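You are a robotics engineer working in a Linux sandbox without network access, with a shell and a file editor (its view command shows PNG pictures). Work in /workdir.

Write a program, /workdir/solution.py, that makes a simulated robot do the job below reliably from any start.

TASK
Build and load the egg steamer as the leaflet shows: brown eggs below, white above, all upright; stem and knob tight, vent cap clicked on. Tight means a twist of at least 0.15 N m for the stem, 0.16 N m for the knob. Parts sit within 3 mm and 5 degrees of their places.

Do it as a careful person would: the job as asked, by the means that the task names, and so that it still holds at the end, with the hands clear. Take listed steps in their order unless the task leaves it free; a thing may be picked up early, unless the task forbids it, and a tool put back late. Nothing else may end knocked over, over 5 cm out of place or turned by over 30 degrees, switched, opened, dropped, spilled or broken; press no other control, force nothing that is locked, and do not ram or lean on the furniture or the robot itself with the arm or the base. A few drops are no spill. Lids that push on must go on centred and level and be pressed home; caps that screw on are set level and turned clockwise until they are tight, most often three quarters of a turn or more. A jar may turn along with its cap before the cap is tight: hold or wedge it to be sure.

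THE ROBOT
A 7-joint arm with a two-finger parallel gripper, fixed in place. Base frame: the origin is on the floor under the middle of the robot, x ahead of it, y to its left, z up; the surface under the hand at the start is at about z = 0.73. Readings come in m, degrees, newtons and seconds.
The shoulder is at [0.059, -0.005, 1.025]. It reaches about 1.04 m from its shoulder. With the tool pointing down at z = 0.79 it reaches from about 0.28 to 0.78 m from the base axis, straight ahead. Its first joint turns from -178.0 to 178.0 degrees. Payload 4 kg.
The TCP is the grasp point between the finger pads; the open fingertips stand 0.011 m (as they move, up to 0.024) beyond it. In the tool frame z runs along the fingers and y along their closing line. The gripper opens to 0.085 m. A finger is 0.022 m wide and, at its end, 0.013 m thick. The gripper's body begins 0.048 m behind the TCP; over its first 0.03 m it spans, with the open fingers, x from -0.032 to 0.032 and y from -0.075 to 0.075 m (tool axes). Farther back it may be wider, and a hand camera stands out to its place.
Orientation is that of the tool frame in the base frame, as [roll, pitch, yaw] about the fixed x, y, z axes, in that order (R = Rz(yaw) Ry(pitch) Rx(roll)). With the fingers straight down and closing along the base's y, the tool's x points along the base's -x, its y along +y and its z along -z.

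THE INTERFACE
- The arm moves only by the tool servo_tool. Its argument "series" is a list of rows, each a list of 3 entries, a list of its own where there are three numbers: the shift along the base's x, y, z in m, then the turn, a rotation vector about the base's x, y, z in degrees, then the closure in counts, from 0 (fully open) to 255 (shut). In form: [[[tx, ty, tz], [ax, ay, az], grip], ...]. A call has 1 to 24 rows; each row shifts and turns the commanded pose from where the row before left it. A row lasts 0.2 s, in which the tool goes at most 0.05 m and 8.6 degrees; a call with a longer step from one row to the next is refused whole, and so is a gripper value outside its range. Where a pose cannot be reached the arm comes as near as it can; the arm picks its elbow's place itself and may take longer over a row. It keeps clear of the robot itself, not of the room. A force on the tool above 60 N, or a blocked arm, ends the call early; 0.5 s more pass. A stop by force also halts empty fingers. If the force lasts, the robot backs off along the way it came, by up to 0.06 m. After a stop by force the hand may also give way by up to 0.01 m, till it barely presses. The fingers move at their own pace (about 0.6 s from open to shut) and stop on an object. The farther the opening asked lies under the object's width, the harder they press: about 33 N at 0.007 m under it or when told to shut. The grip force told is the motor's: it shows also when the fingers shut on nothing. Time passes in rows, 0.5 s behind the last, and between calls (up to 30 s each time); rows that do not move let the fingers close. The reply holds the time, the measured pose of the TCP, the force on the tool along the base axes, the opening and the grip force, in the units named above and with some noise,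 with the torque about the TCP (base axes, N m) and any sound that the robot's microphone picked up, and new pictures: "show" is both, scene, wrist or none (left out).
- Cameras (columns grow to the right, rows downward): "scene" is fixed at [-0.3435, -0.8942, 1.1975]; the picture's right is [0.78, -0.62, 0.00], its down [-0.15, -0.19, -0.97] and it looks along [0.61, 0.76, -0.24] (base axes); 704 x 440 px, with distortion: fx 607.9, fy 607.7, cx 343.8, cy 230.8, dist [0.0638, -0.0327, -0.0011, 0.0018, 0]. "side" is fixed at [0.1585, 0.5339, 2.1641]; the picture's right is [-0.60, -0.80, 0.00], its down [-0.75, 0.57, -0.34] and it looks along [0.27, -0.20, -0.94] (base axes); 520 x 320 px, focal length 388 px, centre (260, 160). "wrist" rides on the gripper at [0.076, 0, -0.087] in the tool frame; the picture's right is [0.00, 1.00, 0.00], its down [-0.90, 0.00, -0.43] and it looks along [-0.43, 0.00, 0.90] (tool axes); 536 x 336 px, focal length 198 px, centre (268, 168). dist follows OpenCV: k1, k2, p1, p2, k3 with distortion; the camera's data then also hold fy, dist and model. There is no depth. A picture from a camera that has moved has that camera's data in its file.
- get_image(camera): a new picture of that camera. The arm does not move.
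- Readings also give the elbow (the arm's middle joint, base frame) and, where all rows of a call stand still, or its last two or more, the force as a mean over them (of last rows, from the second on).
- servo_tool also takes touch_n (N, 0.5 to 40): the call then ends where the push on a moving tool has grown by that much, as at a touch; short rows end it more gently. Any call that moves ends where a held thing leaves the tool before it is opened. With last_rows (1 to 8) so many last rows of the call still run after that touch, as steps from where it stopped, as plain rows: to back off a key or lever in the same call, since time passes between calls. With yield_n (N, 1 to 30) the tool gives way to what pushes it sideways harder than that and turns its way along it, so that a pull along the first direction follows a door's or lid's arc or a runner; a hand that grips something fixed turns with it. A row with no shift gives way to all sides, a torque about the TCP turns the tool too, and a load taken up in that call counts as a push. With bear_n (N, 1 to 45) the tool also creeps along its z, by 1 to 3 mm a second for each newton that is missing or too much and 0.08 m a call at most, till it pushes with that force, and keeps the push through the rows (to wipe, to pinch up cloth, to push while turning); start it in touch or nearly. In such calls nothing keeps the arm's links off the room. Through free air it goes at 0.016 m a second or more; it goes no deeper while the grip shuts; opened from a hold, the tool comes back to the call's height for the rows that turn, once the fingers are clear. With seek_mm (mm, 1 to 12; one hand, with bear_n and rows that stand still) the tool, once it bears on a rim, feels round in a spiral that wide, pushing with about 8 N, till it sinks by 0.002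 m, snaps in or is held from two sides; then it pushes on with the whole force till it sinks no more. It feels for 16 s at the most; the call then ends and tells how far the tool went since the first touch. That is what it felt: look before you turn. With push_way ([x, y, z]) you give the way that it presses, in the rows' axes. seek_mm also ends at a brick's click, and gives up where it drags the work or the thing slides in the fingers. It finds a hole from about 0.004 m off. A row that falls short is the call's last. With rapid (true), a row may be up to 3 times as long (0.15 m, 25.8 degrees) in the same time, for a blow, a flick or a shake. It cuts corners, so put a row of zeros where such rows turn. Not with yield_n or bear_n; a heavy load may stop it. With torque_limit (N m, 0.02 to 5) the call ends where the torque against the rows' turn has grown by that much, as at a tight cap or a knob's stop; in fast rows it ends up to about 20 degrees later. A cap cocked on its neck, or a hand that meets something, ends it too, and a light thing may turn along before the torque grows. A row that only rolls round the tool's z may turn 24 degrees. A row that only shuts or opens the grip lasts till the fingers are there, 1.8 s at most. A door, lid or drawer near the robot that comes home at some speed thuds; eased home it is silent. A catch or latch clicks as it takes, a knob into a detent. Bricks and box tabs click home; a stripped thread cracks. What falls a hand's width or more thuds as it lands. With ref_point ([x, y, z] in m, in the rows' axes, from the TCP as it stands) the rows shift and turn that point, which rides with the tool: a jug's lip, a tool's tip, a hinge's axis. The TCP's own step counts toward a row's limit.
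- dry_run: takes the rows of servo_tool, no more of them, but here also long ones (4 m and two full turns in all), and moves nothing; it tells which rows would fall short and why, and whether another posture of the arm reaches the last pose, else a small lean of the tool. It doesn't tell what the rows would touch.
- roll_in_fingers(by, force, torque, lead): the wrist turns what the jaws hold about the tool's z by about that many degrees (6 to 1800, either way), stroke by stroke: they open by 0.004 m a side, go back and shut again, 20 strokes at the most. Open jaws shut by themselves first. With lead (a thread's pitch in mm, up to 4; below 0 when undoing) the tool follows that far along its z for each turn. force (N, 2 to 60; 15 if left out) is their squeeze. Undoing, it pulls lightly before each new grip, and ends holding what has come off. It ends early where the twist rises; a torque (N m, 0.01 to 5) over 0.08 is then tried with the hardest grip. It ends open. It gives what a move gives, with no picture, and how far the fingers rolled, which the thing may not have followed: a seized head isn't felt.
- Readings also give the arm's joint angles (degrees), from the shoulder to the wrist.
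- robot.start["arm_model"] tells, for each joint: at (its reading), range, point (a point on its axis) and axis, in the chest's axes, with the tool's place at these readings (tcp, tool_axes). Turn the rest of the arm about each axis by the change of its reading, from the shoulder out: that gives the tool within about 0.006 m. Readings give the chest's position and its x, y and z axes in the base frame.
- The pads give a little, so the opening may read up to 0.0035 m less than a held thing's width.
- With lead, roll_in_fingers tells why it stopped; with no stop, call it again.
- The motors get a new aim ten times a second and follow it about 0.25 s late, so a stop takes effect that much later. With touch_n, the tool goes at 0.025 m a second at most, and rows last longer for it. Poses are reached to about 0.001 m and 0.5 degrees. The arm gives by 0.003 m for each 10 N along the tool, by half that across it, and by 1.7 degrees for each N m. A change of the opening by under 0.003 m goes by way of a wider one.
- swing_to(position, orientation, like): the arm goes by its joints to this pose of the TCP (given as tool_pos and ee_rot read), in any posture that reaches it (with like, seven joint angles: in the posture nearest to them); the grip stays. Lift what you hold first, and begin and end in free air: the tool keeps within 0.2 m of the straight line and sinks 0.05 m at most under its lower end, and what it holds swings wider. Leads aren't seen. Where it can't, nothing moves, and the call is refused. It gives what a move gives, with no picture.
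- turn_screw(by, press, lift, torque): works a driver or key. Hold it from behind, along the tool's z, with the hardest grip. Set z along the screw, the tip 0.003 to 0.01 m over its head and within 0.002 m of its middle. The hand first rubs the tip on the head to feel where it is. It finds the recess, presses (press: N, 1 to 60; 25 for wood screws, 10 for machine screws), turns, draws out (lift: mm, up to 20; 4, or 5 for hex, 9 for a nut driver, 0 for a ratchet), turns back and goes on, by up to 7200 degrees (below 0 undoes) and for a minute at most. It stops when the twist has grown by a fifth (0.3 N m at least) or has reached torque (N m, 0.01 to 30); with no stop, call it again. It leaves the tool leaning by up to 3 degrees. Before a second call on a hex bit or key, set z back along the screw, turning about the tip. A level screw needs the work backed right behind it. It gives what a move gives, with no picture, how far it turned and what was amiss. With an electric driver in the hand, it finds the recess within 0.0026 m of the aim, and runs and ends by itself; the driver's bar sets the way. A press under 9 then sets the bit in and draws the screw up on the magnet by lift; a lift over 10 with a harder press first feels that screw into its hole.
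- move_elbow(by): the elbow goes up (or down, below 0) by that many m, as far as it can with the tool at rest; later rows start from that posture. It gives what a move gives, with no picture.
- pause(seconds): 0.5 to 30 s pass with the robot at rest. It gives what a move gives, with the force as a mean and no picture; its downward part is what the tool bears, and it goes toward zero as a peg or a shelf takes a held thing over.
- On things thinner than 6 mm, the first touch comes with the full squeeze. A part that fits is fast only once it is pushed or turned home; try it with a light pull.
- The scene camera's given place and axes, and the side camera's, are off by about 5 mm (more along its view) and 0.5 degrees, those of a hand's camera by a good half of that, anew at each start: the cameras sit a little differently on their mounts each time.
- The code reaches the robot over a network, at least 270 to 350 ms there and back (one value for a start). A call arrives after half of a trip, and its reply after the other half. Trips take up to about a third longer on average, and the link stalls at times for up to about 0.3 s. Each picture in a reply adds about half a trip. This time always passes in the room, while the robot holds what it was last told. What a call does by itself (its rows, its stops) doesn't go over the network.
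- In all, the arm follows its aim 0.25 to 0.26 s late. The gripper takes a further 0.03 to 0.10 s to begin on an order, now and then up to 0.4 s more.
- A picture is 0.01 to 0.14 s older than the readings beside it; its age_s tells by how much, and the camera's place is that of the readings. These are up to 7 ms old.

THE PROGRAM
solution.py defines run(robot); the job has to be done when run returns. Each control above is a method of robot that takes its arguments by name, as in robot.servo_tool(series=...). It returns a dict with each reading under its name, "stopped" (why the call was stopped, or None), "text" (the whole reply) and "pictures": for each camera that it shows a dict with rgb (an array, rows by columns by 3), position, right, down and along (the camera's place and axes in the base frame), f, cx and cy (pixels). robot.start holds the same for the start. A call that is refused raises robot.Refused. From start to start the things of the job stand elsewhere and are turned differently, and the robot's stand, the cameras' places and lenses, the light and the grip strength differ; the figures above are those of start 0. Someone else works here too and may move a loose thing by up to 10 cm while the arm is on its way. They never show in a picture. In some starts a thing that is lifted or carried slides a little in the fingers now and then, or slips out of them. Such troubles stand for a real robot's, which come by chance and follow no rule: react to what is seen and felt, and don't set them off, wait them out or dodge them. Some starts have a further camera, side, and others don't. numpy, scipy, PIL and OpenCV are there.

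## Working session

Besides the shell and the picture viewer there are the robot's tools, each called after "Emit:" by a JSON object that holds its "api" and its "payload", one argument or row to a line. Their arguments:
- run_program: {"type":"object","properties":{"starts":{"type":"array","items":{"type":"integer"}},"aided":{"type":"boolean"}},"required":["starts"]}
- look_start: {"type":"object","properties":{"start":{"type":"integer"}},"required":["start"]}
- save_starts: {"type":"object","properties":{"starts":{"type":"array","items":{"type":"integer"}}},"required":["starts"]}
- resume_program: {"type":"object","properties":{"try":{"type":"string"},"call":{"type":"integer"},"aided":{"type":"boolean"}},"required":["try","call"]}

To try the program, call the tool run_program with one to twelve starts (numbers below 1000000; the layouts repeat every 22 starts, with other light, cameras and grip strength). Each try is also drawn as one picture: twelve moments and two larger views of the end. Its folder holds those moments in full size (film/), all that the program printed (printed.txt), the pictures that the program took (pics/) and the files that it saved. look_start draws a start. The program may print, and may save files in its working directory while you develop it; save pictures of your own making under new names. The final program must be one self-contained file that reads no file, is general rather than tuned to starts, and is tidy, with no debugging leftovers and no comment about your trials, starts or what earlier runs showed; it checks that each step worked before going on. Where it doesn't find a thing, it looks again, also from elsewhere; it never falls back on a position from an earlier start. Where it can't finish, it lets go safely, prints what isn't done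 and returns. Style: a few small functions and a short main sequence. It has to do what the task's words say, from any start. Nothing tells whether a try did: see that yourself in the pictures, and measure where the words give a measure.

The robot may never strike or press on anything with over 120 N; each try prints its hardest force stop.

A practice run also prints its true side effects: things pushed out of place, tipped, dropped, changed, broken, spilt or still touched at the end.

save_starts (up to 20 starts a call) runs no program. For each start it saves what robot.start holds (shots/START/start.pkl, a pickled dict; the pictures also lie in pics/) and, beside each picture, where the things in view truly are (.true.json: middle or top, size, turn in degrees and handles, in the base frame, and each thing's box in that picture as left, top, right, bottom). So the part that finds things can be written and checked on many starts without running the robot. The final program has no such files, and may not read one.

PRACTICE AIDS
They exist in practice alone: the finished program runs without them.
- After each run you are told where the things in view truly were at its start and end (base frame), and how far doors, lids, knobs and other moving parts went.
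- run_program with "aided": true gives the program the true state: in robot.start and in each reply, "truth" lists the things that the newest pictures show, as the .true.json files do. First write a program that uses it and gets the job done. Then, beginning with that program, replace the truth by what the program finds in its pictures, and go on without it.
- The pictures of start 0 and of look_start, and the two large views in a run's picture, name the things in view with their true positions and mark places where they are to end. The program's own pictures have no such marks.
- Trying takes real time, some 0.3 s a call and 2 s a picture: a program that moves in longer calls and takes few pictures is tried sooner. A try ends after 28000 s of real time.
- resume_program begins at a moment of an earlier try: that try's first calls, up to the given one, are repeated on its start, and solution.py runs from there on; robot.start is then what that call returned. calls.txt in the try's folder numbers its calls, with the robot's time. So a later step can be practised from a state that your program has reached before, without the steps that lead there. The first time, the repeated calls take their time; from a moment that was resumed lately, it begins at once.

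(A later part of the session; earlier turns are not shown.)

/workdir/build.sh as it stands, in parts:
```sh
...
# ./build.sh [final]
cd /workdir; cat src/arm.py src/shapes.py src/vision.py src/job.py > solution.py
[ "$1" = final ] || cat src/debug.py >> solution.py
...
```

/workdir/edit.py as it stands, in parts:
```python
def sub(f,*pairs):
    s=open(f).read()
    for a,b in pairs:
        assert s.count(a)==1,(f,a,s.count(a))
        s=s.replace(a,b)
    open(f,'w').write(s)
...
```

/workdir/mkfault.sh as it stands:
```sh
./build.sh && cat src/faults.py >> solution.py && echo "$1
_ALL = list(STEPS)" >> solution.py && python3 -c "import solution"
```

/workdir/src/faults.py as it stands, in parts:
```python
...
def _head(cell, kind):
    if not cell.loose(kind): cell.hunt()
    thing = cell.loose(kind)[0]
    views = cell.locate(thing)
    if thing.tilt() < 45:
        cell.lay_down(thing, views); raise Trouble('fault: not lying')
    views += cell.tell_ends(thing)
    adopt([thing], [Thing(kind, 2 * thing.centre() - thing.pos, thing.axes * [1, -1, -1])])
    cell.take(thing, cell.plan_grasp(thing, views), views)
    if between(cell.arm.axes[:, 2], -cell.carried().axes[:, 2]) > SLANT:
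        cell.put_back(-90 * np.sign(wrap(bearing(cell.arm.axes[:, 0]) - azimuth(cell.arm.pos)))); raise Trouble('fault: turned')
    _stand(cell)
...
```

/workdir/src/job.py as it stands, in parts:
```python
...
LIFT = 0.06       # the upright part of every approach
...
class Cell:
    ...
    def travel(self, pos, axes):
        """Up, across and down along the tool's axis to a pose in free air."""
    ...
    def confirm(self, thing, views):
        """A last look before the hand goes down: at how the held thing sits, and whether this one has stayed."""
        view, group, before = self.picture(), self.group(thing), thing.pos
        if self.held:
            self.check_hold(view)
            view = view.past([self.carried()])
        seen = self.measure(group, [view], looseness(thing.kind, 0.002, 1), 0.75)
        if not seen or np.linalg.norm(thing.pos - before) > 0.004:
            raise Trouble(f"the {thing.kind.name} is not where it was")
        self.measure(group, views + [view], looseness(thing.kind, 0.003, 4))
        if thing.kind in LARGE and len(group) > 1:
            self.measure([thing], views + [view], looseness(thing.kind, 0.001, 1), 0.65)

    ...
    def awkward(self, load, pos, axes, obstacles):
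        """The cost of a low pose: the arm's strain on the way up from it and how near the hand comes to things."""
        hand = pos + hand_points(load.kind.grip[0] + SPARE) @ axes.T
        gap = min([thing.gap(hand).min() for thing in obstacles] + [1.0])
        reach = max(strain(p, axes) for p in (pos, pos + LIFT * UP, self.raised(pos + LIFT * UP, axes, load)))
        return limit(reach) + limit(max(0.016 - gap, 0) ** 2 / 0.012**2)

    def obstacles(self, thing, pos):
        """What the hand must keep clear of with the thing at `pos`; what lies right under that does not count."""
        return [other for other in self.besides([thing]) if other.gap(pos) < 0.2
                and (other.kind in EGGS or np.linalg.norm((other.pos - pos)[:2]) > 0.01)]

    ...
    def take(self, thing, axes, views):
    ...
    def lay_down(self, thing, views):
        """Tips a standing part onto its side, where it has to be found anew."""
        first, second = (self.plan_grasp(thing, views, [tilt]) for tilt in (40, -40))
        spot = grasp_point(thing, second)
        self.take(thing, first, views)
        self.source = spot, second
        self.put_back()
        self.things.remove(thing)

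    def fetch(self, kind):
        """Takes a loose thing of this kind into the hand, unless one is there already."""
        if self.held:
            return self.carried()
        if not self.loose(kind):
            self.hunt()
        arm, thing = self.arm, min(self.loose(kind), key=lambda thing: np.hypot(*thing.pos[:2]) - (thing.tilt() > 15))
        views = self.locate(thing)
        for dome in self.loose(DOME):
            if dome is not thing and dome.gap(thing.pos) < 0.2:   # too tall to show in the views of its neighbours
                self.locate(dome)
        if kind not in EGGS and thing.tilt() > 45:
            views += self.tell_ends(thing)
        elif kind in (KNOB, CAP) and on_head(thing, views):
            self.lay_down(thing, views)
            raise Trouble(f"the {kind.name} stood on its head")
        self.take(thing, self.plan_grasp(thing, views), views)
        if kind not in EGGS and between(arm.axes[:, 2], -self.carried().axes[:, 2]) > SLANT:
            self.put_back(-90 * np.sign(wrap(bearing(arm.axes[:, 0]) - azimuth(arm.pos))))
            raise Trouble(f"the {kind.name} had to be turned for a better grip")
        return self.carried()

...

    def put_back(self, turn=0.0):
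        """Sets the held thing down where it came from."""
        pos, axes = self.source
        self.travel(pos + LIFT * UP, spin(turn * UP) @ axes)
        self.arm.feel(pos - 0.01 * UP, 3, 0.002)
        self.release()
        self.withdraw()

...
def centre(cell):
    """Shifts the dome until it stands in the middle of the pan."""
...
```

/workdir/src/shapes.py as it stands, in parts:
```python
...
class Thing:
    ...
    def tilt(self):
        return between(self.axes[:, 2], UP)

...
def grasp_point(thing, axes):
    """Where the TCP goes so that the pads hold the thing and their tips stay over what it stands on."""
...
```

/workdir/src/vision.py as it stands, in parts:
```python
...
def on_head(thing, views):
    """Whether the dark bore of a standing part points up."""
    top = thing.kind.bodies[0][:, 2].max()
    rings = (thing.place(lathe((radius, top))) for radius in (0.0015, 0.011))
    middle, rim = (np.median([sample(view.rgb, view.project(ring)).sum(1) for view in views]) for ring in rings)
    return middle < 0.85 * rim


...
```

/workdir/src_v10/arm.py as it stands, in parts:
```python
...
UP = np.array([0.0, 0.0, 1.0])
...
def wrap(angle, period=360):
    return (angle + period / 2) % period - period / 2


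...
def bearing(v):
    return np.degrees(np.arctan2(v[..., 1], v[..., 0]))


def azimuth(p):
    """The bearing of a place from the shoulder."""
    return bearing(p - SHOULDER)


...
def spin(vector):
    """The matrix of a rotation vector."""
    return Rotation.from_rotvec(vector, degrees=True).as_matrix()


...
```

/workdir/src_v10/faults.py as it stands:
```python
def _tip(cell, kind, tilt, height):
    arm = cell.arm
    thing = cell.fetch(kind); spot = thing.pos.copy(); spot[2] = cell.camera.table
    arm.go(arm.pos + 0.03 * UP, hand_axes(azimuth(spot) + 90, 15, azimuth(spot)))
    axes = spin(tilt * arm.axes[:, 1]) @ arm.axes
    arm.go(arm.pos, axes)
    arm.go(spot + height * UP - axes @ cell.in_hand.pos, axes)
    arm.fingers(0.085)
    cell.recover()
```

```bash
cd /workdir && sed 's/ q \[[^]]*\]//' runs/039_start1/trace.txt | awk '/=== step 1/,0' | grep -vE "^ *[0-9.]+ +(#[0-9]+ (st [0-9]+ +\[|swing)|pic)" | cut -c1-180 | head -110
```

```text
  99.9 === step 1 f after call 46
  99.9 > locate vent cap
 108.6   fit update 2v 1t q 0.87 vent cap [ 0.5541 -0.1333  0.7302] tilt 0.0@0 yaw 0.1 TRUE [0.555, -0.133, 0.737] yaw -52.0 tilt 0
 108.6   grasp heading 85 tilt 40
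 108.6   grasp heading -95 tilt 40
 108.6 > reach vent cap
 121.0   fit confirm 1v 1t q 0.77 vent cap [ 0.5541 -0.1327  0.7299] tilt 0.0@0 yaw 0.1 TRUE [0.555, -0.133, 0.737] yaw -52.0 tilt 0
 121.0   fit confirm 3v 1t q 0.79 vent cap [ 0.5541 -0.1331  0.7302] tilt 0.0@0 yaw 0.2 TRUE [0.555, -0.133, 0.737] yaw -52.0 tilt 0
 121.0      #58 st 15 {'touch_n': 5} [0.5515, -0.1405, 0.761] F [0.4, 0.3, -0.4] Mz 0.0 w 0.0463 0.1 
 133.4 > put_back
 145.9      #67 st 24 {'touch_n': 3} [0.5512, -0.1396, 0.7708] F [0.0, 0.3, -0.1] Mz 0.02 w 0.0302 26.9 
 151.6      #68 st 11 {'touch_n': 3} [0.5518, -0.1401, 0.7563] F [0.5, 0.2, 0.8] Mz 0.03 w 0.0302 27.4 ['stopped in row 9: TOUCH']
 154.3   held release vent cap [ 0.5609 -0.115   0.7448] tilt 79.8@-110 yaw 163.8
 157.2 === step 2 f after call 70
 157.2 > hunt
 188.7 > locate vent cap
 198.0   fit update 2v 1t q 0.72 vent cap [ 0.5591 -0.1157  0.7448] tilt 90.0@-110 yaw -20.1 TRUE [0.557, -0.123, 0.745] yaw 160.0 tilt 90
 209.8   fit update 2v 1t q 0.75 vent cap [ 0.559  -0.1158  0.7443] tilt 90.0@-110 yaw -19.7 TRUE [0.557, -0.123, 0.745] yaw 160.0 tilt 90
 209.8   grasp heading -75 tilt 40
 209.8 > reach vent cap
 221.9   fit confirm 1v 1t q 0.45 vent cap [ 0.5537 -0.1305  0.744 ] tilt 90.0@70 yaw -19.6 TRUE [0.557, -0.123, 0.745] yaw 160.0 tilt 90
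 221.9   fit confirm 5v 1t q 0.62 vent cap [ 0.5541 -0.1295  0.7443] tilt 90.0@70 yaw -19.9 TRUE [0.557, -0.123, 0.745] yaw 160.0 tilt 90
 221.9      #105 st 15 {'touch_n': 5} [0.5579, -0.1094, 0.7575] F [0.3, -1.2, 0.7] Mz -0.03 w 0.0458 0.0 
 234.0   place heading -69 tilt 53 1.0 seat [ 0.5577 -0.1201  0.7295]
 244.8   held check_hold vent cap [ 0.5575 -0.1196  0.7795] tilt 0.5@59 yaw -14.9
 244.8   fit check_hold 1v 1t q 0.91 vent cap [ 0.5574 -0.1202  0.7792] tilt 4.4@-104 yaw -13.5 TRUE [0.558, -0.122, 0.787] yaw -168.0 tilt 180
 244.8   fit check_hold 1v 1t q 0.89 vent cap [ 0.559  -0.1156  0.779 ] tilt 5.7@-103 yaw -13.1 TRUE [0.558, -0.122, 0.787] yaw -168.0 tilt 180
 244.8   fit check_hold 1v 1t q 0.90 vent cap [ 0.556  -0.1253  0.7794] tilt 3.1@-107 yaw -14.0 TRUE [0.558, -0.122, 0.787] yaw -168.0 tilt 180
 244.8   fit check_hold 1v 1t q 0.88 vent cap [ 0.5564 -0.1242  0.7794] tilt 3.4@-105 yaw -13.9 TRUE [0.558, -0.122, 0.787] yaw -168.0 tilt 180
 244.8   fit check_hold 1v 1t q 0.88 vent cap [ 0.555  -0.1292  0.7796] tilt 2.0@-109 yaw -14.4 TRUE [0.558, -0.122, 0.787] yaw -168.0 tilt 180
 244.8   fit check_hold 1v 1t q 0.89 vent cap [ 0.5585 -0.117   0.7791] tilt 5.4@-102 yaw -13.2 TRUE [0.558, -0.122, 0.787] yaw -168.0 tilt 180
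 244.8   fit check_hold 1v 1t q 0.78 vent cap [ 0.56   -0.1121  0.7788] tilt 6.6@-102 yaw -12.8 TRUE [0.558, -0.122, 0.787] yaw -168.0 tilt 180
 244.8   fit check_hold 1v 1t q 0.71 vent cap [ 0.5615 -0.1065  0.7785] tilt 8.1@-104 yaw -12.6 TRUE [0.558, -0.122, 0.787] yaw -168.0 tilt 180
 246.9      #116 st 17 {'touch_n': 3} [0.5516, -0.1318, 0.7605] F [0.4, -0.7, 0.8] Mz 0.02 w 0.032 27.5 ['stopped in row 3: TOUCH']
 248.4   stood vent cap [ 0.5582 -0.1206  0.7414] tilt 0.6@-159 yaw -14.8
 248.4   held release vent cap [ 0.5582 -0.1206  0.7414] tilt 0.6@-159 yaw -14.8
 251.3 === step 3 f after call 118
 251.3 > locate knob
 267.0   fit update 2v 1t q 0.90 knob [ 0.5232 -0.0584  0.7292] tilt 0.0@0 yaw -2.4 TRUE [0.524, -0.058, 0.74] yaw -152.0 tilt 0
 267.0   grasp heading -93 tilt 40
 267.0   grasp heading -83 tilt 40
 267.0 > reach knob
 279.9   fit confirm 1v 1t q 0.97 knob [ 0.523  -0.0586  0.7293] tilt 0.0@0 yaw -2.4 TRUE [0.524, -0.058, 0.74] yaw -152.0 tilt 0
 279.9   fit confirm 3v 1t q 0.91 knob [ 0.5231 -0.0585  0.7291] tilt 0.0@0 yaw -2.2 TRUE [0.524, -0.058, 0.74] yaw -152.0 tilt 0
 279.9      #131 st 15 {'touch_n': 5} [0.5242, -0.0527, 0.7606] F [-0.6, 0.2, -0.7] Mz 0.02 w 0.0446 0.0 
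 292.5 > put_back
 302.2      #140 st 24 {'touch_n': 3} [0.5227, -0.064, 0.7701] F [-0.5, -0.3, 0.0] Mz -0.02 w 0.0276 30.1 
 307.9      #141 st 11 {'touch_n': 3} [0.5228, -0.0634, 0.7552] F [0.9, 0.2, 0.5] Mz 0.0 w 0.0276 29.8 ['stopped in row 10: TOUCH']
 310.8   held release knob [ 0.5228 -0.0346  0.7451] tilt 80.2@-90 yaw 1.6
 313.4 === step 4 f after call 143
 313.4 > hunt
 344.6 > locate knob
 354.8   fit update 2v 1t q 0.84 knob [ 0.5242 -0.0577  0.7435] tilt 90.0@90 yaw 0.5 TRUE [0.525, -0.048, 0.744] yaw -178.0 tilt 87
 366.1   fit update 2v 1t q 0.86 knob [ 0.5244 -0.0577  0.7433] tilt 90.0@91 yaw 1.4 TRUE [0.525, -0.048, 0.744] yaw -178.0 tilt 87
 366.1   grasp heading -82 tilt 40
 366.1 > reach knob
 379.3   fit confirm 1v 1t q 0.67 knob [ 0.5245 -0.0572  0.7434] tilt 90.0@91 yaw 1.0 TRUE [0.525, -0.048, 0.744] yaw -178.0 tilt 87
 379.3   fit confirm 5v 1t q 0.77 knob [ 0.5243 -0.0576  0.7434] tilt 90.0@90 yaw 0.1 TRUE [0.525, -0.048, 0.744] yaw -178.0 tilt 87
 379.3      #178 st 14 {'touch_n': 5} [0.5236, -0.0328, 0.7601] F [0.1, -0.5, 0.2] Mz 0.01 w 0.0435 0.1 
 398.5   place heading -98 tilt 50 1.0 seat [ 0.5236 -0.0446  0.7295]
 409.6   held check_hold knob [ 0.5234 -0.0439  0.7788] tilt 0.1@93 yaw -14.7
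 409.6   fit check_hold 1v 1t q 0.82 knob [ 0.5245 -0.0399  0.7784] tilt 5.8@-110 yaw -15.0 TRUE [0.524, -0.044, 0.789] yaw 124.0 tilt 178
 409.6   fit check_hold 1v 1t q 0.87 knob [ 0.5219 -0.0498  0.7791] tilt 1.9@-120 yaw -15.0 TRUE [0.524, -0.044, 0.789] yaw 124.0 tilt 178
 409.6   fit check_hold 1v 1t q 0.72 knob [ 0.5258 -0.0349  0.7781] tilt 7.7@-109 yaw -15.1 TRUE [0.524, -0.044, 0.789] yaw 124.0 tilt 178
 409.6   fit check_hold 1v 1t q 0.88 knob [ 0.5222 -0.0486  0.779 ] tilt 2.4@-116 yaw -15.0 TRUE [0.524, -0.044, 0.789] yaw 124.0 tilt 178
 409.6   fit check_hold 1v 1t q 0.86 knob [ 0.5235 -0.0436  0.7786] tilt 4.4@-111 yaw -15.0 TRUE [0.524, -0.044, 0.789] yaw 124.0 tilt 178
 409.6   fit check_hold 1v 1t q 0.91 knob [ 0.5211 -0.053   0.7789] tilt 1.2@85 yaw -14.9 TRUE [0.524, -0.044, 0.789] yaw 124.0 tilt 178
 409.6   fit check_hold 1v 1t q 0.82 knob [ 0.5241 -0.0412  0.7786] tilt 5.2@-112 yaw -15.1 TRUE [0.524, -0.044, 0.789] yaw 124.0 tilt 178
 409.6   fit check_hold 1v 1t q 0.76 knob [ 0.5254 -0.0362  0.7782] tilt 7.2@-110 yaw -15.1 TRUE [0.524, -0.044, 0.789] yaw 124.0 tilt 178
 409.6   fit check_hold 1v 1t q 0.70 knob [ 0.5268 -0.0311  0.7779] tilt 9.2@-108 yaw -15.1 TRUE [0.524, -0.044, 0.789] yaw 124.0 tilt 178
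 411.6      #195 st 17 {'touch_n': 3} [0.5198, -0.0577, 0.755] F [-0.7, -0.4, 0.0] Mz -0.01 w 0.0281 30.1 ['stopped in row 10: TOUCH']
 414.5   stood knob [ 0.5235 -0.0446  0.7311] tilt 0.3@-109 yaw -15.0
 414.5   held release knob [ 0.5235 -0.0446  0.7311] tilt 0.3@-109 yaw -15.0
 417.1 === step 5 r after call 197
 417.1 > locate vent cap
 431.8   fit update 2v 1t q 0.71 vent cap [ 0.5586 -0.1223  0.7307] tilt 0.0@0 yaw 4.4 TRUE [0.559, -0.122, 0.737] yaw -167.0 tilt 180
 431.8 > locate dome
 440.6   fit update 2v 1t q 0.93 dome [ 0.7096 -0.1464  0.7293] tilt 0.0@0 yaw 3.5 TRUE [0.71, -0.146, 0.81] yaw -7.0 tilt 0
 440.6   grasp heading 74 tilt 40
 440.6   grasp heading -106 tilt 40
 440.6 > reach vent cap
 451.3   fit confirm 1v 1t q 0.59 vent cap [ 0.5596 -0.1221  0.7312] tilt 0.0@0 yaw 4.9 TRUE [0.559, -0.122, 0.737] yaw -167.0 tilt 180
 451.3   fit confirm 3v 1t q 0.64 vent cap [ 0.559  -0.1222  0.7314] tilt 0.0@0 yaw 4.4 TRUE [0.559, -0.122, 0.737] yaw -167.0 tilt 180
 451.3      #215 st 15 {'touch_n': 5} [0.5551, -0.1286, 0.7635] F [-0.4, -0.5, -0.2] Mz 0.01 w 0.0462 0.1 
 462.4 > put_back
 474.8      #223 st 24 {'touch_n': 3} [0.5543, -0.1283, 0.7735] F [-0.1, 0.4, 0.5] Mz -0.02 w 0.0297 24.0 
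 480.5      #224 st 12 {'touch_n': 3} [0.5546, -0.1286, 0.7561] F [-0.5, 0.0, 0.1] Mz -0.03 w 0.0297 24.7 ['stopped in row 12: TOUCH']
 483.7   held release vent cap [ 0.5679 -0.1056  0.7445] tilt 80.0@-120 yaw 156.9
 486.4 !! Setback: the vent cap stood on its head
 486.4 > recover
 489.3 > hunt
 520.3 > locate vent cap
 530.1   fit update 2v 1t q 0.77 vent cap [ 0.5654 -0.1076  0.745 ] tilt 90.0@-119 yaw -29.1 TRUE [0.562, -0.114, 0.745] yaw -30.0 tilt 90
 530.1 > locate dome
 539.1   fit update 2v 1t q 0.89 dome [ 0.7099 -0.1461  0.7302] tilt 0.0@0 yaw 10.4 TRUE [0.71, -0.146, 0.81] yaw -7.0 tilt 0
 550.8   fit update 2v 1t q 0.71 vent cap [ 0.5653 -0.1082  0.7444] tilt 90.0@-119 yaw -28.9 TRUE [0.562, -0.114, 0.745] yaw -30.0 tilt 90
 550.8   grasp heading -105 tilt 30
 550.8 > reach vent cap
 562.6   fit confirm 1v 1t q 0.75 vent cap [ 0.5591 -0.1192  0.7432] tilt 90.0@61 yaw -28.8 TRUE [0.562, -0.114, 0.745] yaw -30.0 tilt 90
 562.6   fit confirm 5v 1t q 0.66 vent cap [ 0.5582 -0.1206  0.7443] tilt 90.0@60 yaw -29.7 TRUE [0.562, -0.114, 0.745] yaw -30.0 tilt 90
 562.6      #269 st 15 {'touch_n': 5} [0.5599, -0.1196, 0.7604] F [0.0, -0.4, 0.1] Mz -0.01 w 0.0455 0.1 
 574.8 > put_back
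 586.9 !! Setback: the arm did not reach a pose
 586.9 > recover
 590.0 !! Setback: there is no room to set the vent cap down
 590.0 > recover
 591.5 !! Setback: there is no room to set the vent cap down
 591.5 > recover
 591.5 !! Setback: there is no room to set the vent cap down
 591.5 > recover
```

```bash
cd /workdir && cat > e_tmp.py <<'EOF'
from edit import sub
sub('src/job.py',
('''            self.put_back(-90 * np.sign(wrap(bearing(arm.axes[:, 0]) - azimuth(arm.pos))))
''','''            pos, axes = self.source
            self.put_back(min((spin(turn * UP) @ axes for turn in (-120, -90, -60, 60, 90, 120)),
                              key=lambda way: self.awkward(thing, pos, way, self.obstacles(thing, pos))))
'''),
('''    def put_back(self, turn=0.0):
        """Sets the held thing down where it came from."""
        pos, axes = self.source
        self.travel(pos + LIFT * UP, spin(turn * UP) @ axes)
''','''    def put_back(self, axes):
        """Sets the held thing down where it came from, with the hand turned this way."""
        pos = self.source[0] + self.source[1] @ self.in_hand.centre() - axes @ self.in_hand.centre()
        self.travel(pos + LIFT * UP, axes)
'''),
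('''        spot = grasp_point(thing, second)
        self.take(thing, first, views)
        self.source = spot, second
        self.put_back()
''','''        self.take(thing, first, views)
        self.put_back(second)
'''),
('''        if self.held:
            self.put_back()
''','''        if self.held:
            self.put_back(self.source[1])
'''),
)
sub('src/faults.py',
('''    if thing.tilt() < 45:
''','''    if thing.tilt() < 45:
        if on_head(thing, views): return
'''),
('''        cell.put_back(-90 * np.sign(wrap(bearing(cell.arm.axes[:, 0]) - azimuth(cell.arm.pos)))); raise''',
'''        pos, axes = cell.source
        cell.put_back(min((spin(turn * UP) @ axes for turn in (-120, -90, -60, 60, 90, 120)), key=lambda way: cell.awkward(thing, pos, way, cell.obstacles(thing, pos)))); raise'''))
EOF
python3 e_tmp.py && bash mkfault.sh 'STEPS[13:13] = _F[:2]; STEPS[8:8] = _F[2:]'
```

```text
1318 solution.py
```

Emit:
{"api": "run_program", "payload": {
  "starts": [0,1,5,7,14,24],
  "aided": true
}}

```text
start 0: the program ran to its end; ended at 942 s after 481 calls; force stops 0; side effects: none; picture: runs/040_start0/film.png
truly, at the start (base frame, m): steamer pan middle [0.513, 0.086, 0.757], turned -91.0 degrees; egg rack middle [0.704, 0.484, 0.741], turned 83.0 degrees; egg rack middle [0.723, 0.237, 0.741], turned -92.0 degrees; large egg middle [0.471, 0.464, 0.765], turned -90.0 degrees; large egg middle [0.471, 0.401, 0.765], turned -90.0 degrees; large egg middle [0.471, 0.338, 0.765], turned -90.0 degrees; large egg middle [0.471, 0.275, 0.765], turned -90.0 degrees; large egg middle [0.493, 0.522, 0.758], turned -179.0 degrees; large egg middle [0.535, 0.401, 0.765], turned -90.0 degrees; large egg middle [0.409, 0.496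, 0.758], turned 82.0 degrees; large egg middle [0.535, 0.275, 0.765], turned -90.0 degrees; steamer dome middle [0.693, -0.197, 0.81], turned -113.0 degrees; stem middle [0.446, -0.108, 0.769], turned -54.0 degrees; knob middle [0.652, 0.037, 0.74], turned -69.0 degrees; vent cap middle [0.527, -0.177, 0.737], turned 175.0 degrees; egg holder middle [0.503, 0.37, 0.74], turned -90.0 degrees
truly, at the end (base frame, m): steamer pan middle [0.514, 0.086, 0.757], turned -91.0 degrees; egg rack middle [0.514, 0.087, 0.828], turned 0.0 degrees; egg rack middle [0.514, 0.086, 0.761], turned 178.0 degrees; large egg middle [0.475, 0.049, 0.768], turned -139.0 degrees; large egg middle [0.477, 0.125, 0.768], turned 179.0 degrees; large egg middle [0.551, 0.047, 0.768], turned 165.0 degrees; large egg middle [0.553, 0.123, 0.768], turned -90.0 degrees; large egg middle [0.493, 0.522, 0.758], turned -179.0 degrees; large egg middle [0.535, 0.401, 0.765], turned -90.0 degrees; large egg middle [0.409, 0.496, 0.758], turned 82.0 degrees; large egg middle [0.535, 0.275, 0.765], turned -90.0 degrees; steamer dome middle [0.693, -0.197, 0.81], turned -113.0 degrees; stem middle [0.514, 0.086, 0.811], turned -66.0 degrees; knob middle [0.652, 0.037, 0.74], turned -69.0 degrees; vent cap middle [0.527, -0.177, 0.737], turned 175.0 degrees; leaflet middle [0.938, 0.036, 0.863], turned -88.0 degrees
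872 Setback: there is no room to take the knob
882 Setback: there is no room to take the knob
893 Setback: there is no room to take the knob
904 Setback: there is no room to take the knob
915 Setback: there is no room to take the knob
926 Setback: there is no room to take the knob
937 Setback: there is no room to take the knob
937 Not done: f, f, knob, tightening the knob, white eggs, dome, centring the dome, f, f, vent cap, pres
wall 1216

start 1: the program ran to its end; ended at 1616 s after 760 calls; force stops 0; side effects: none; picture: runs/040_start1/film.png
truly, at the start (base frame, m): steamer pan middle [0.563, 0.116, 0.757], turned -94.0 degrees; egg rack middle [0.816, 0.478, 0.741], turned -30.0 degrees; egg rack middle [0.786, 0.233, 0.741], turned -92.0 degrees; large egg middle [0.471, 0.588, 0.758], turned -90.0 degrees; large egg middle [0.46, 0.45, 0.758], turned -179.0 degrees; large egg middle [0.548, 0.385, 0.765], turned -96.0 degrees; large egg middle [0.541, 0.322, 0.765], turned -96.0 degrees; large egg middle [0.539, 0.606, 0.758], turned 113.0 degrees; large egg middle [0.641, 0.582, 0.758], turned 0.0 degrees; large egg middle [0.611, 0.378, 0.765], turned -96.0 degrees; large egg middle [0.444, 0.53, 0.751], turned 79.0 degrees; steamer dome middle [0.71, -0.146, 0.81], turned -7.0 degrees; stem middle [0.738, 0.008, 0.769], turned -150.0 degrees; knob middle [0.524, -0.058, 0.74], turned -152.0 degrees; vent cap middle [0.555, -0.133, 0.737], turned -52.0 degrees
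truly, at the end (base frame, m): steamer pan middle [0.563, 0.115, 0.757], turned -94.0 degrees; egg rack middle [0.563, 0.116, 0.828], turned -2.0 degrees; egg rack middle [0.563, 0.115, 0.761], turned -3.0 degrees; large egg middle [0.522, 0.079, 0.767], turned -105.0 degrees; large egg middle [0.599, 0.074, 0.768], turned 178.0 degrees; large egg middle [0.527, 0.155, 0.767], turned 8.0 degrees; large egg middle [0.603, 0.151, 0.768], turned -99.0 degrees; large egg middle [0.539, 0.606, 0.758], turned 113.0 degrees; large egg middle [0.641, 0.582, 0.758], turned 0.0 degrees; large egg middle [0.611, 0.378, 0.765], turned -96.0 degrees; large egg middle [0.444, 0.53, 0.751], turned 79.0 degrees; steamer dome middle [0.71, -0.146, 0.81], turned -7.0 degrees; stem middle [0.563, 0.115, 0.811], turned -165.0 degrees; knob middle [0.524, -0.059, 0.744], turned -10.0 degrees; vent cap middle [0.555, -0.133, 0.737], turned -52.0 degrees; red checked towel middle [0.561, -0.374, 0.75]
1161 Setback: fault: turned
1238 Setback: fault: turned
1323 Setback: fault: turned
1396 Setback: fault: turned
1458 Setback: fault: turned
1540 Setback: fault: turned
1612 Setback: fault: turned
1612 Not done: f, knob, tightening the knob, white eggs, dome, centring the dome, f, f, vent cap, pressin
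wall 1842

start 5: the program ran to its end; ended at 2368 s after 1160 calls; force stops 0; side effects: none; picture: runs/040_start5/film.png
truly, at the start (base frame, m): steamer pan middle [0.431, 0.089, 0.757], turned -91.0 degrees; egg rack middle [0.622, 0.424, 0.741], turned 68.0 degrees; egg rack middle [0.652, 0.203, 0.741], turned -91.0 degrees; large egg middle [0.386, 0.456, 0.765], turned -87.0 degrees; large egg middle [0.39, 0.393, 0.765], turned -87.0 degrees; large egg middle [0.393, 0.33, 0.765], turned -87.0 degrees; large egg middle [0.31, 0.302, 0.758], turned -137.0 degrees; large egg middle [0.45, 0.459, 0.765], turned -87.0 degrees; large egg middle [0.453, 0.396, 0.765], turned -87.0 degrees; large egg middle [0.449, 0.53, 0.758], turned -2.0 degrees; large egg middle [0.46, 0.27, 0.765], turned -87.0 degrees; steamer dome middle [0.583, -0.168, 0.81], turned 90.0 degrees; stem middle [0.367, -0.258, 0.769], turned 80.0 degrees; knob middle [0.372, -0.14, 0.74], turned -3.0 degrees; vent cap middle [0.504, -0.296, 0.737], turned 31.0 degrees; egg holder middle [0.423, 0.363, 0.74], turned -87.0 degrees
truly, at the end (base frame, m): steamer pan middle [0.429, 0.087, 0.757], turned -91.0 degrees; egg rack middle [0.43, 0.087, 0.828], turned -1.0 degrees; egg rack middle [0.429, 0.086, 0.761], turned -91.0 degrees; large egg middle [0.39, 0.049, 0.768], turned -173.0 degrees; large egg middle [0.392, 0.125, 0.767], turned -13.0 degrees; large egg middle [0.468, 0.124, 0.768], turned -120.0 degrees; large egg middle [0.467, 0.048, 0.767], turned -170.0 degrees; large egg middle [0.469, 0.124, 0.835], turned 94.0 degrees; large egg middle [0.392, 0.126, 0.835], turned -101.0 degrees; large egg middle [0.391, 0.049, 0.835], turned -6.0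 degrees; large egg middle [0.467, 0.048, 0.835], turned -114.0 degrees; steamer dome middle [0.428, 0.087, 0.832], turned 93.0 degrees; stem middle [0.429, 0.087, 0.811], turned 70.0 degrees; knob middle [0.429, 0.087, 0.849], turned 78.0 degrees; vent cap middle [0.507, -0.293, 0.745], turned 150.0 degrees; blue dishcloth middle [0.532, -0.438, 0.753]
554 Setback: the arm was stopped (stopped in row 2: the held thing left the tool; the commande
672 Setback: the arm was stopped (stopped in row 7: the held thing left the tool; the commande
1329 Setback: the knob stood on its head
2234 Setback: the hand met something at the vent cap
2302 Setback: the arm did not reach a pose
2334 Setback: it found no way there; nothing moved
2336 Setback: it found no way there; nothing moved
2337 Setback: it found no way there; nothing moved
2339 Setback: it found no way there; nothing moved
2340 Setback: it found no way there; nothing moved
2340 Not done: f, vent cap, pressing the vent cap home, checking the dome
wall 2675

start 7: the program ran to its end; ended at 2838 s after 1352 calls; force stops 0; side effects: none; picture: runs/040_start7/film.png
truly, at the start (base frame, m): steamer pan middle [0.459, 0.107, 0.757], turned -93.0 degrees; egg rack middle [0.776, 0.486, 0.741], turned -83.0 degrees; egg rack middle [0.663, 0.265, 0.741], turned -90.0 degrees; large egg middle [0.421, 0.514, 0.765], turned -90.0 degrees; large egg middle [0.421, 0.451, 0.765], turned -90.0 degrees; large egg middle [0.361, 0.494, 0.758], turned -172.0 degrees; large egg middle [0.421, 0.325, 0.765], turned -90.0 degrees; large egg middle [0.597, 0.463, 0.751], turned -79.0 degrees; large egg middle [0.434, 0.591, 0.758], turned 156.0 degrees; large egg middle [0.609, 0.555, 0.758], turned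 -148.0 degrees; large egg middle [0.485, 0.325, 0.765], turned -90.0 degrees; steamer dome middle [0.615, -0.151, 0.81], turned -163.0 degrees; stem middle [0.617, 0.108, 0.769], turned -34.0 degrees; knob middle [0.449, -0.16, 0.74], turned -9.0 degrees; vent cap middle [0.398, -0.068, 0.737], turned -163.0 degrees
truly, at the end (base frame, m): steamer pan middle [0.459, 0.105, 0.757], turned -93.0 degrees; egg rack middle [0.46, 0.104, 0.828], turned 176.0 degrees; egg rack middle [0.459, 0.104, 0.761], turned 175.0 degrees; large egg middle [0.418, 0.069, 0.768], turned -174.0 degrees; large egg middle [0.424, 0.145, 0.768], turned -51.0 degrees; large egg middle [0.494, 0.063, 0.768], turned -54.0 degrees; large egg middle [0.5, 0.139, 0.767], turned 7.0 degrees; large egg middle [0.495, 0.063, 0.835], turned 2.0 degrees; large egg middle [0.419, 0.068, 0.835], turned 141.0 degrees; large egg middle [0.5, 0.139, 0.835], turned 80.0 degrees; large egg middle [0.424, 0.145, 0.835], turned -115.0 degrees; steamer dome middle [0.459, 0.104, 0.832], turned -160.0 degrees; stem middle [0.459, 0.105, 0.811], turned -49.0 degrees; knob middle [0.459, 0.105, 0.849], turned -129.0 degrees; vent cap middle [0.406, -0.06, 0.745], turned -53.0 degrees; red checked towel middle [0.461, -0.374, 0.75]
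529 Setback: the arm was stopped (stopped in row 3: the held thing left the tool; the commande
809 Setback: the brown egg has left the fingers
1246 Setback: the knob stood on its head
2412 Setback: fault: turned
2486 Setback: fault: turned
2558 Setback: fault: turned
2630 Setback: fault: turned
2697 Setback: fault: turned
2768 Setback: fault: turned
2834 Setback: fault: turned
2834 Not done: f, vent cap, pressing the vent cap home, checking the dome
wall 3089

start 14: the program ran to its end; ended at 1339 s after 661 calls; force stops 0; side effects: none; picture: runs/040_start14/film.png
truly, at the start (base frame, m): steamer pan middle [0.294, -0.311, 0.757], turned -139.0 degrees; egg rack middle [0.766, -0.275, 0.741], turned 69.0 degrees; egg rack middle [0.515, -0.352, 0.741], turned -135.0 degrees; large egg middle [0.601, -0.136, 0.758], turned 30.0 degrees; large egg middle [0.542, 0.069, 0.758], turned -102.0 degrees; large egg middle [0.422, -0.092, 0.765], turned -132.0 degrees; large egg middle [0.401, -0.469, 0.758], turned 7.0 degrees; large egg middle [0.554, -0.042, 0.765], turned -132.0 degrees; large egg middle [0.511, -0.088, 0.765], turned -132.0 degrees; large egg middle [0.662, -0.045, 0.758], turned 143.0 degrees; large egg middle [0.469, -0.135, 0.765], turned 37.0 degrees; steamer dome middle [0.236, -0.627, 0.81], turned -148.0 degrees; stem middle [-0.01, -0.557, 0.769], turned -115.0 degrees; knob middle [0.108, -0.48, 0.74], turned -70.0 degrees; vent cap middle [-0.008, -0.488, 0.737], turned -93.0 degrees; egg holder middle [0.466, -0.09, 0.74], turned -132.0 degrees
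truly, at the end (base frame, m): steamer pan middle [0.293, -0.312, 0.757], turned -139.0 degrees; egg rack middle [0.293, -0.312, 0.828], turned -47.0 degrees; egg rack middle [0.292, -0.312, 0.761], turned -139.0 degrees; large egg middle [0.239, -0.308, 0.768], turned 32.0 degrees; large egg middle [0.289, -0.366, 0.767], turned -106.0 degrees; large egg middle [0.346, -0.316, 0.768], turned -120.0 degrees; large egg middle [0.296, -0.258, 0.768], turned 19.0 degrees; large egg middle [0.553, -0.042, 0.765], turned -132.0 degrees; large egg middle [0.511, -0.089, 0.765], turned -132.0 degrees; large egg middle [0.662, -0.045, 0.758], turned 143.0 degrees; large egg middle [0.469, -0.135, 0.765], turned 37.0 degrees; steamer dome middle [0.236, -0.627, 0.81], turned -148.0 degrees; stem middle [0.293, -0.312, 0.811], turned -128.0 degrees; knob middle [0.1, -0.482, 0.744], turned 101.0 degrees; vent cap middle [0.033, -0.537, 0.737], turned -99.0 degrees; red checked towel middle [-0.079, -0.661, 0.75]
315 Setback: the arm was stopped (stopped in row 13: the held thing left the tool; the command
1161 Setback: the knob is not where it was
1190 Setback: the knob is not where it was
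1219 Setback: the knob is not where it was
1247 Setback: the knob is not where it was
1276 Setback: the knob is not where it was
1305 Setback: the knob is not where it was
1334 Setback: the knob is not where it was
1334 Not done: f, knob, tightening the knob, white eggs, dome, centring the dome, f, f, vent cap, pressin
wall 1571

start 24: the program ran to its end; ended at 1553 s after 761 calls; force stops 0; side effects: none; picture: runs/040_start24/film.png
truly, at the start (base frame, m): steamer pan middle [0.538, 0.08, 0.757], turned -90.0 degrees; egg rack middle [0.8, 0.421, 0.741], turned -9.0 degrees; egg rack middle [0.713, 0.215, 0.741], turned -90.0 degrees; large egg middle [0.392, 0.437, 0.758], turned 167.0 degrees; large egg middle [0.481, 0.382, 0.765], turned -85.0 degrees; large egg middle [0.411, 0.247, 0.758], turned -96.0 degrees; large egg middle [0.493, 0.257, 0.765], turned -85.0 degrees; large egg middle [0.541, 0.527, 0.758], turned -120.0 degrees; large egg middle [0.545, 0.388, 0.765], turned -85.0 degrees; large egg middle [0.551, 0.325, 0.765], turned -85.0 degrees; large egg middle [0.557, 0.263, 0.765], turned -85.0 degrees; steamer dome middle [0.621, -0.185, 0.81], turned -123.0 degrees; stem middle [0.441, -0.23, 0.769], turned 34.0 degrees; knob middle [0.404, 0.004, 0.74], turned -89.0 degrees; vent cap middle [0.44, -0.124, 0.737], turned 11.0 degrees; egg holder middle [0.516, 0.354, 0.74], turned -85.0 degrees
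truly, at the end (base frame, m): steamer pan middle [0.538, 0.081, 0.757], turned -90.0 degrees; egg rack middle [0.538, 0.082, 0.828], turned -88.0 degrees; egg rack middle [0.538, 0.082, 0.761], turned 0.0 degrees; large egg middle [0.499, 0.12, 0.767], turned 124.0 degrees; large egg middle [0.499, 0.044, 0.768], turned -70.0 degrees; large egg middle [0.576, 0.044, 0.768], turned -118.0 degrees; large egg middle [0.576, 0.12, 0.768], turned -54.0 degrees; large egg middle [0.541, 0.527, 0.758], turned -120.0 degrees; large egg middle [0.545, 0.389, 0.765], turned -84.0 degrees; large egg middle [0.551, 0.326, 0.765], turned -84.0 degrees; large egg middle [0.557, 0.263, 0.765], turned -85.0 degrees; steamer dome middle [0.621, -0.185, 0.81], turned -123.0 degrees; stem middle [0.538, 0.081, 0.811], turned 25.0 degrees; knob middle [0.4, 0.003, 0.744], turned 30.0 degrees; vent cap middle [0.44, -0.124, 0.737], turned 11.0 degrees; red checked towel middle [0.511, -0.424, 0.75]
1058 Setback: the knob stood on its head
1204 Setback: the knob did not come to rest in its place
1268 Setback: the knob did not come to rest in its place
1333 Setback: the knob did not come to rest in its place
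1396 Setback: the knob did not come to rest in its place
1462 Setback: the knob did not come to rest in its place
1529 Setback: the knob did not come to rest in its place
1529 Not done: knob, tightening the knob, white eggs, dome, centring the dome, f, f, vent cap, pressing t
wall 2125
```

```bash
cd /workdir && cat > tr.sh <<'EOF'
# tr.sh RUN T0 T1 [all]
if [ -z "$4" ]; then F="^ *[0-9.]+ +(#[0-9]+ (st [0-9]+ +\[|swing)|pic|> )"; else F="^XXX"; fi
sed 's/ q \[[^]]*\]//' runs/$1/trace.txt | awk -v a=$2 -v b=$3 '$1>=a && $1<=b' | grep -vE "$F" | grep -v "fit check_hold" | cut -c1-175
EOF
bash tr.sh 040_start24 1058 1275; echo; bash tr.sh 040_start14 1100 1195
```

```text
1058.3 !! Setback: the knob stood on its head
1073.1   fit update 2v 8t q 0.62 rack [0.5375 0.0824 0.8172] tilt 0.0@0 yaw 2.0 TRUE [0.538, 0.082, 0.828] yaw -88.0 tilt 0
1108.1   fit update 2v 1t q 0.83 knob [ 0.4054 -0.0053  0.7438] tilt 90.0@109 yaw 19.1 TRUE [0.402, 0.005, 0.744] yaw 20.0 tilt 90
1116.1   fit update 2v 1t q 0.89 dome [ 0.6209 -0.1848  0.7299] tilt 0.0@0 yaw 5.3 TRUE [0.621, -0.185, 0.81] yaw -123.0 tilt 0
1130.7   fit update 2v 1t q 0.77 knob [ 0.4056 -0.0051  0.7439] tilt 90.0@112 yaw 22.2 TRUE [0.402, 0.005, 0.744] yaw 20.0 tilt 90
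1130.7   grasp heading -70 tilt 40
1142.6   fit confirm 1v 1t q 0.86 knob [0.3986 0.0143 0.7432] tilt 90.0@-68 yaw 21.6 TRUE [0.402, 0.005, 0.744] yaw 20.0 tilt 90
1142.6   fit confirm 5v 1t q 0.76 knob [0.3988 0.0141 0.7434] tilt 90.0@-70 yaw 20.0 TRUE [0.402, 0.005, 0.744] yaw 20.0 tilt 90
1142.6      #571 st 15 {'touch_n': 5} [0.4071, -0.0083, 0.7602] F [-0.6, -0.8, 0.0] Mz 0.01 w 0.0437 0.1 
1153.3   place heading -83 tilt 50 1.0 seat [0.5375 0.0824 0.8462]
1162.5   held check_hold knob [0.5382 0.0825 0.8808] tilt 0.3@-87 yaw 14.6
1162.5   fit confirm 1v 8t q 0.89 rack [0.5377 0.0825 0.8172] tilt 0.0@0 yaw 2.0 TRUE [0.538, 0.082, 0.828] yaw -88.0 tilt 0
1162.5   fit confirm 3v 8t q 0.65 rack [0.5375 0.0824 0.8172] tilt 0.0@0 yaw 2.0 TRUE [0.538, 0.082, 0.828] yaw -88.0 tilt 0
1162.5   fit confirm 3v 1t q 0.69 rack [0.5375 0.0824 0.8172] tilt 0.0@0 yaw 2.0 TRUE [0.538, 0.082, 0.828] yaw -88.0 tilt 0
1168.5      #585 st 13 {'touch_n': 3} [0.5352, 0.0953, 0.8743] F [-0.5, 0.2, 0.1] Mz -0.01 w 0.0276 39.5 ['stopped in row 4: TOUCH']
1170.2      #586 st 3 {'bear_n': 8, 'push_way': [0, 0, -1]} [0.5353, 0.0954, 0.874] F [-1.0, 1.3, 8.5] Mz 0.01 w 0.0276 40.3 ['mean force: [-1.17, 0.53, 6.93]']
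1172.6      #588 st 11 {'touch_n': 3} [0.5352, 0.0956, 0.8743] F [-0.3, 0.3, 0.7] Mz -0.01 w 0.0276 40.2 ['stopped in row 3: TOUCH']
1174.0   held check_hold knob [0.5383 0.0826 0.8506] tilt 0.6@142 yaw 14.5
1174.0      #590 st 3 {'bear_n': 8, 'push_way': [0, 0, -1]} [0.5356, 0.0956, 0.8741] F [-1.3, -0.3, 8.7] Mz -0.03 w 0.0276 40.1 ['mean force: [-0.48, 0.5, 6.62]']
1177.0      #592 st 11 {'touch_n': 3} [0.5348, 0.096, 0.8742] F [0.2, -0.6, 1.2] Mz 0.0 w 0.0276 39.3 ['stopped in row 3: TOUCH']
1178.3   held check_hold knob [0.5378 0.0831 0.8505] tilt 0.3@167 yaw 14.5
1178.3      #594 st 3 {'bear_n': 8, 'push_way': [0, 0, -1], 'seek_mm': 3} [0.5345, 0.092, 0.8742] F [2.7, 2.1, 6.1] Mz 0.0 w 0.0276 39.7 ['mean force: [-0.04, 0.2, 7.71]', 'th
1197.5      #596 st 11 {'touch_n': 3} [0.5328, 0.0911, 0.8744] F [0.7, 0.5, 0.9] Mz -0.03 w 0.0276 40.0 ['stopped in row 3: TOUCH']
1198.8   held check_hold knob [0.5358 0.0783 0.8506] tilt 0.3@-172 yaw 14.5
1198.8      #598 st 21 {'touch_n': 2.5} [0.5327, 0.0912, 0.8868] F [-0.6, -0.5, -0.2] Mz -0.01 w 0.0276 39.5 
1204.4 !! Setback: the knob did not come to rest in its place
1218.2   fit update 2v 8t q 0.62 rack [0.5374 0.0823 0.8172] tilt 0.0@0 yaw 2.0 TRUE [0.538, 0.082, 0.828] yaw -88.0 tilt 0
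1218.2   place heading -82 tilt 50 1.0 seat [0.5374 0.0823 0.8462]
1228.0   held check_hold knob [0.5378 0.0816 0.8813] tilt 0.2@-178 yaw 14.4
1228.0   fit confirm 1v 8t q 0.90 rack [0.5379 0.0821 0.8172] tilt 0.0@0 yaw 2.1 TRUE [0.538, 0.082, 0.828] yaw -88.0 tilt 0
1228.0   fit confirm 3v 8t q 0.64 rack [0.5375 0.0823 0.8173] tilt 0.0@0 yaw 2.0 TRUE [0.538, 0.082, 0.828] yaw -88.0 tilt 0
1228.0   fit confirm 3v 1t q 0.66 rack [0.5375 0.0823 0.8173] tilt 0.0@0 yaw 2.0 TRUE [0.538, 0.082, 0.828] yaw -88.0 tilt 0
1231.9      #614 st 13 {'touch_n': 3} [0.5346, 0.095, 0.8743] F [-0.3, 0.3, 0.5] Mz 0.0 w 0.0276 39.9 ['stopped in row 5: TOUCH']
1233.6      #615 st 3 {'bear_n': 8, 'push_way': [0, 0, -1]} [0.5348, 0.0951, 0.8741] F [-0.4, 0.6, 8.3] Mz -0.02 w 0.0276 39.6 ['mean force: [-0.9, -0.03, 6.34]']
1236.0      #617 st 11 {'touch_n': 3} [0.5348, 0.0954, 0.8743] F [-0.1, 0.6, 0.8] Mz 0.03 w 0.0276 39.8 ['stopped in row 3: TOUCH']
1237.4   held check_hold knob [0.5377 0.0825 0.8506] tilt 0.0@107 yaw 14.3
1237.4      #619 st 3 {'bear_n': 8, 'push_way': [0, 0, -1]} [0.535, 0.0953, 0.874] F [-1.6, 0.9, 9.3] Mz -0.01 w 0.0276 39.7 ['mean force: [-0.9, 0.42, 6.55]']
1240.4      #621 st 11 {'touch_n': 3} [0.5346, 0.0957, 0.8742] F [0.2, 0.2, 1.0] Mz -0.02 w 0.0276 39.8 ['stopped in row 3: TOUCH']
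1241.8   held check_hold knob [0.5374 0.0828 0.8505] tilt 0.3@28 yaw 14.3
1241.8      #623 st 3 {'bear_n': 8, 'push_way': [0, 0, -1], 'seek_mm': 3} [0.5346, 0.0919, 0.8741] F [1.8, 1.0, 7.5] Mz 0.03 w 0.0276 39.7 ['mean force: [-0.02, 0.35, 7.72]', 
1260.8      #625 st 11 {'touch_n': 3} [0.5321, 0.0913, 0.8744] F [-0.3, 1.0, 1.7] Mz 0.02 w 0.0276 39.7 ['stopped in row 3: TOUCH']
1262.2   held check_hold knob [0.5349 0.0785 0.8506] tilt 0.3@-59 yaw 14.2
1262.2      #627 st 21 {'touch_n': 2.5} [0.5327, 0.0913, 0.8866] F [-0.9, 0.6, -0.5] Mz 0.0 w 0.0276 39.4 
1267.8 !! Setback: the knob did not come to rest in its place

1103.0      #544 st 11 {'touch_n': 3} [0.0875, -0.4834, 0.7553] F [-0.2, -0.1, 0.4] Mz 0.0 w 0.0272 15.7 ['stopped in row 5: TOUCH']
1104.8   held release knob [ 0.1143 -0.4788  0.7445] tilt 79.8@-170 yaw 154.0
1107.3 === step 9 f after call 546
1150.0   fit update 2v 1t q 0.50 knob [ 0.1007 -0.4818  0.7311] tilt 0.0@0 yaw 1.8 TRUE [0.1, -0.482, 0.744] yaw 101.0 tilt 90
1150.0   grasp heading 95 tilt 40
1150.0   grasp heading -85 tilt 40
1161.3   fit confirm 1v 1t q 0.32 knob [ 0.1019 -0.4814  0.731 ] tilt 0.0@0 yaw 1.8 TRUE [0.1, -0.482, 0.744] yaw 101.0 tilt 90
1161.3 !! Setback: the knob is not where it was
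1178.0   fit update 2v 1t q 0.51 knob [ 0.1007 -0.4818  0.7313] tilt 0.0@0 yaw 2.1 TRUE [0.1, -0.482, 0.744] yaw 101.0 tilt 90
1178.0   grasp heading 95 tilt 40
1178.0   grasp heading -85 tilt 40
1190.3   fit confirm 1v 1t q 0.30 knob [ 0.1022 -0.4815  0.7312] tilt 0.0@0 yaw 2.1 TRUE [0.1, -0.482, 0.744] yaw 101.0 tilt 90
1190.3 !! Setback: the knob is not where it was
```

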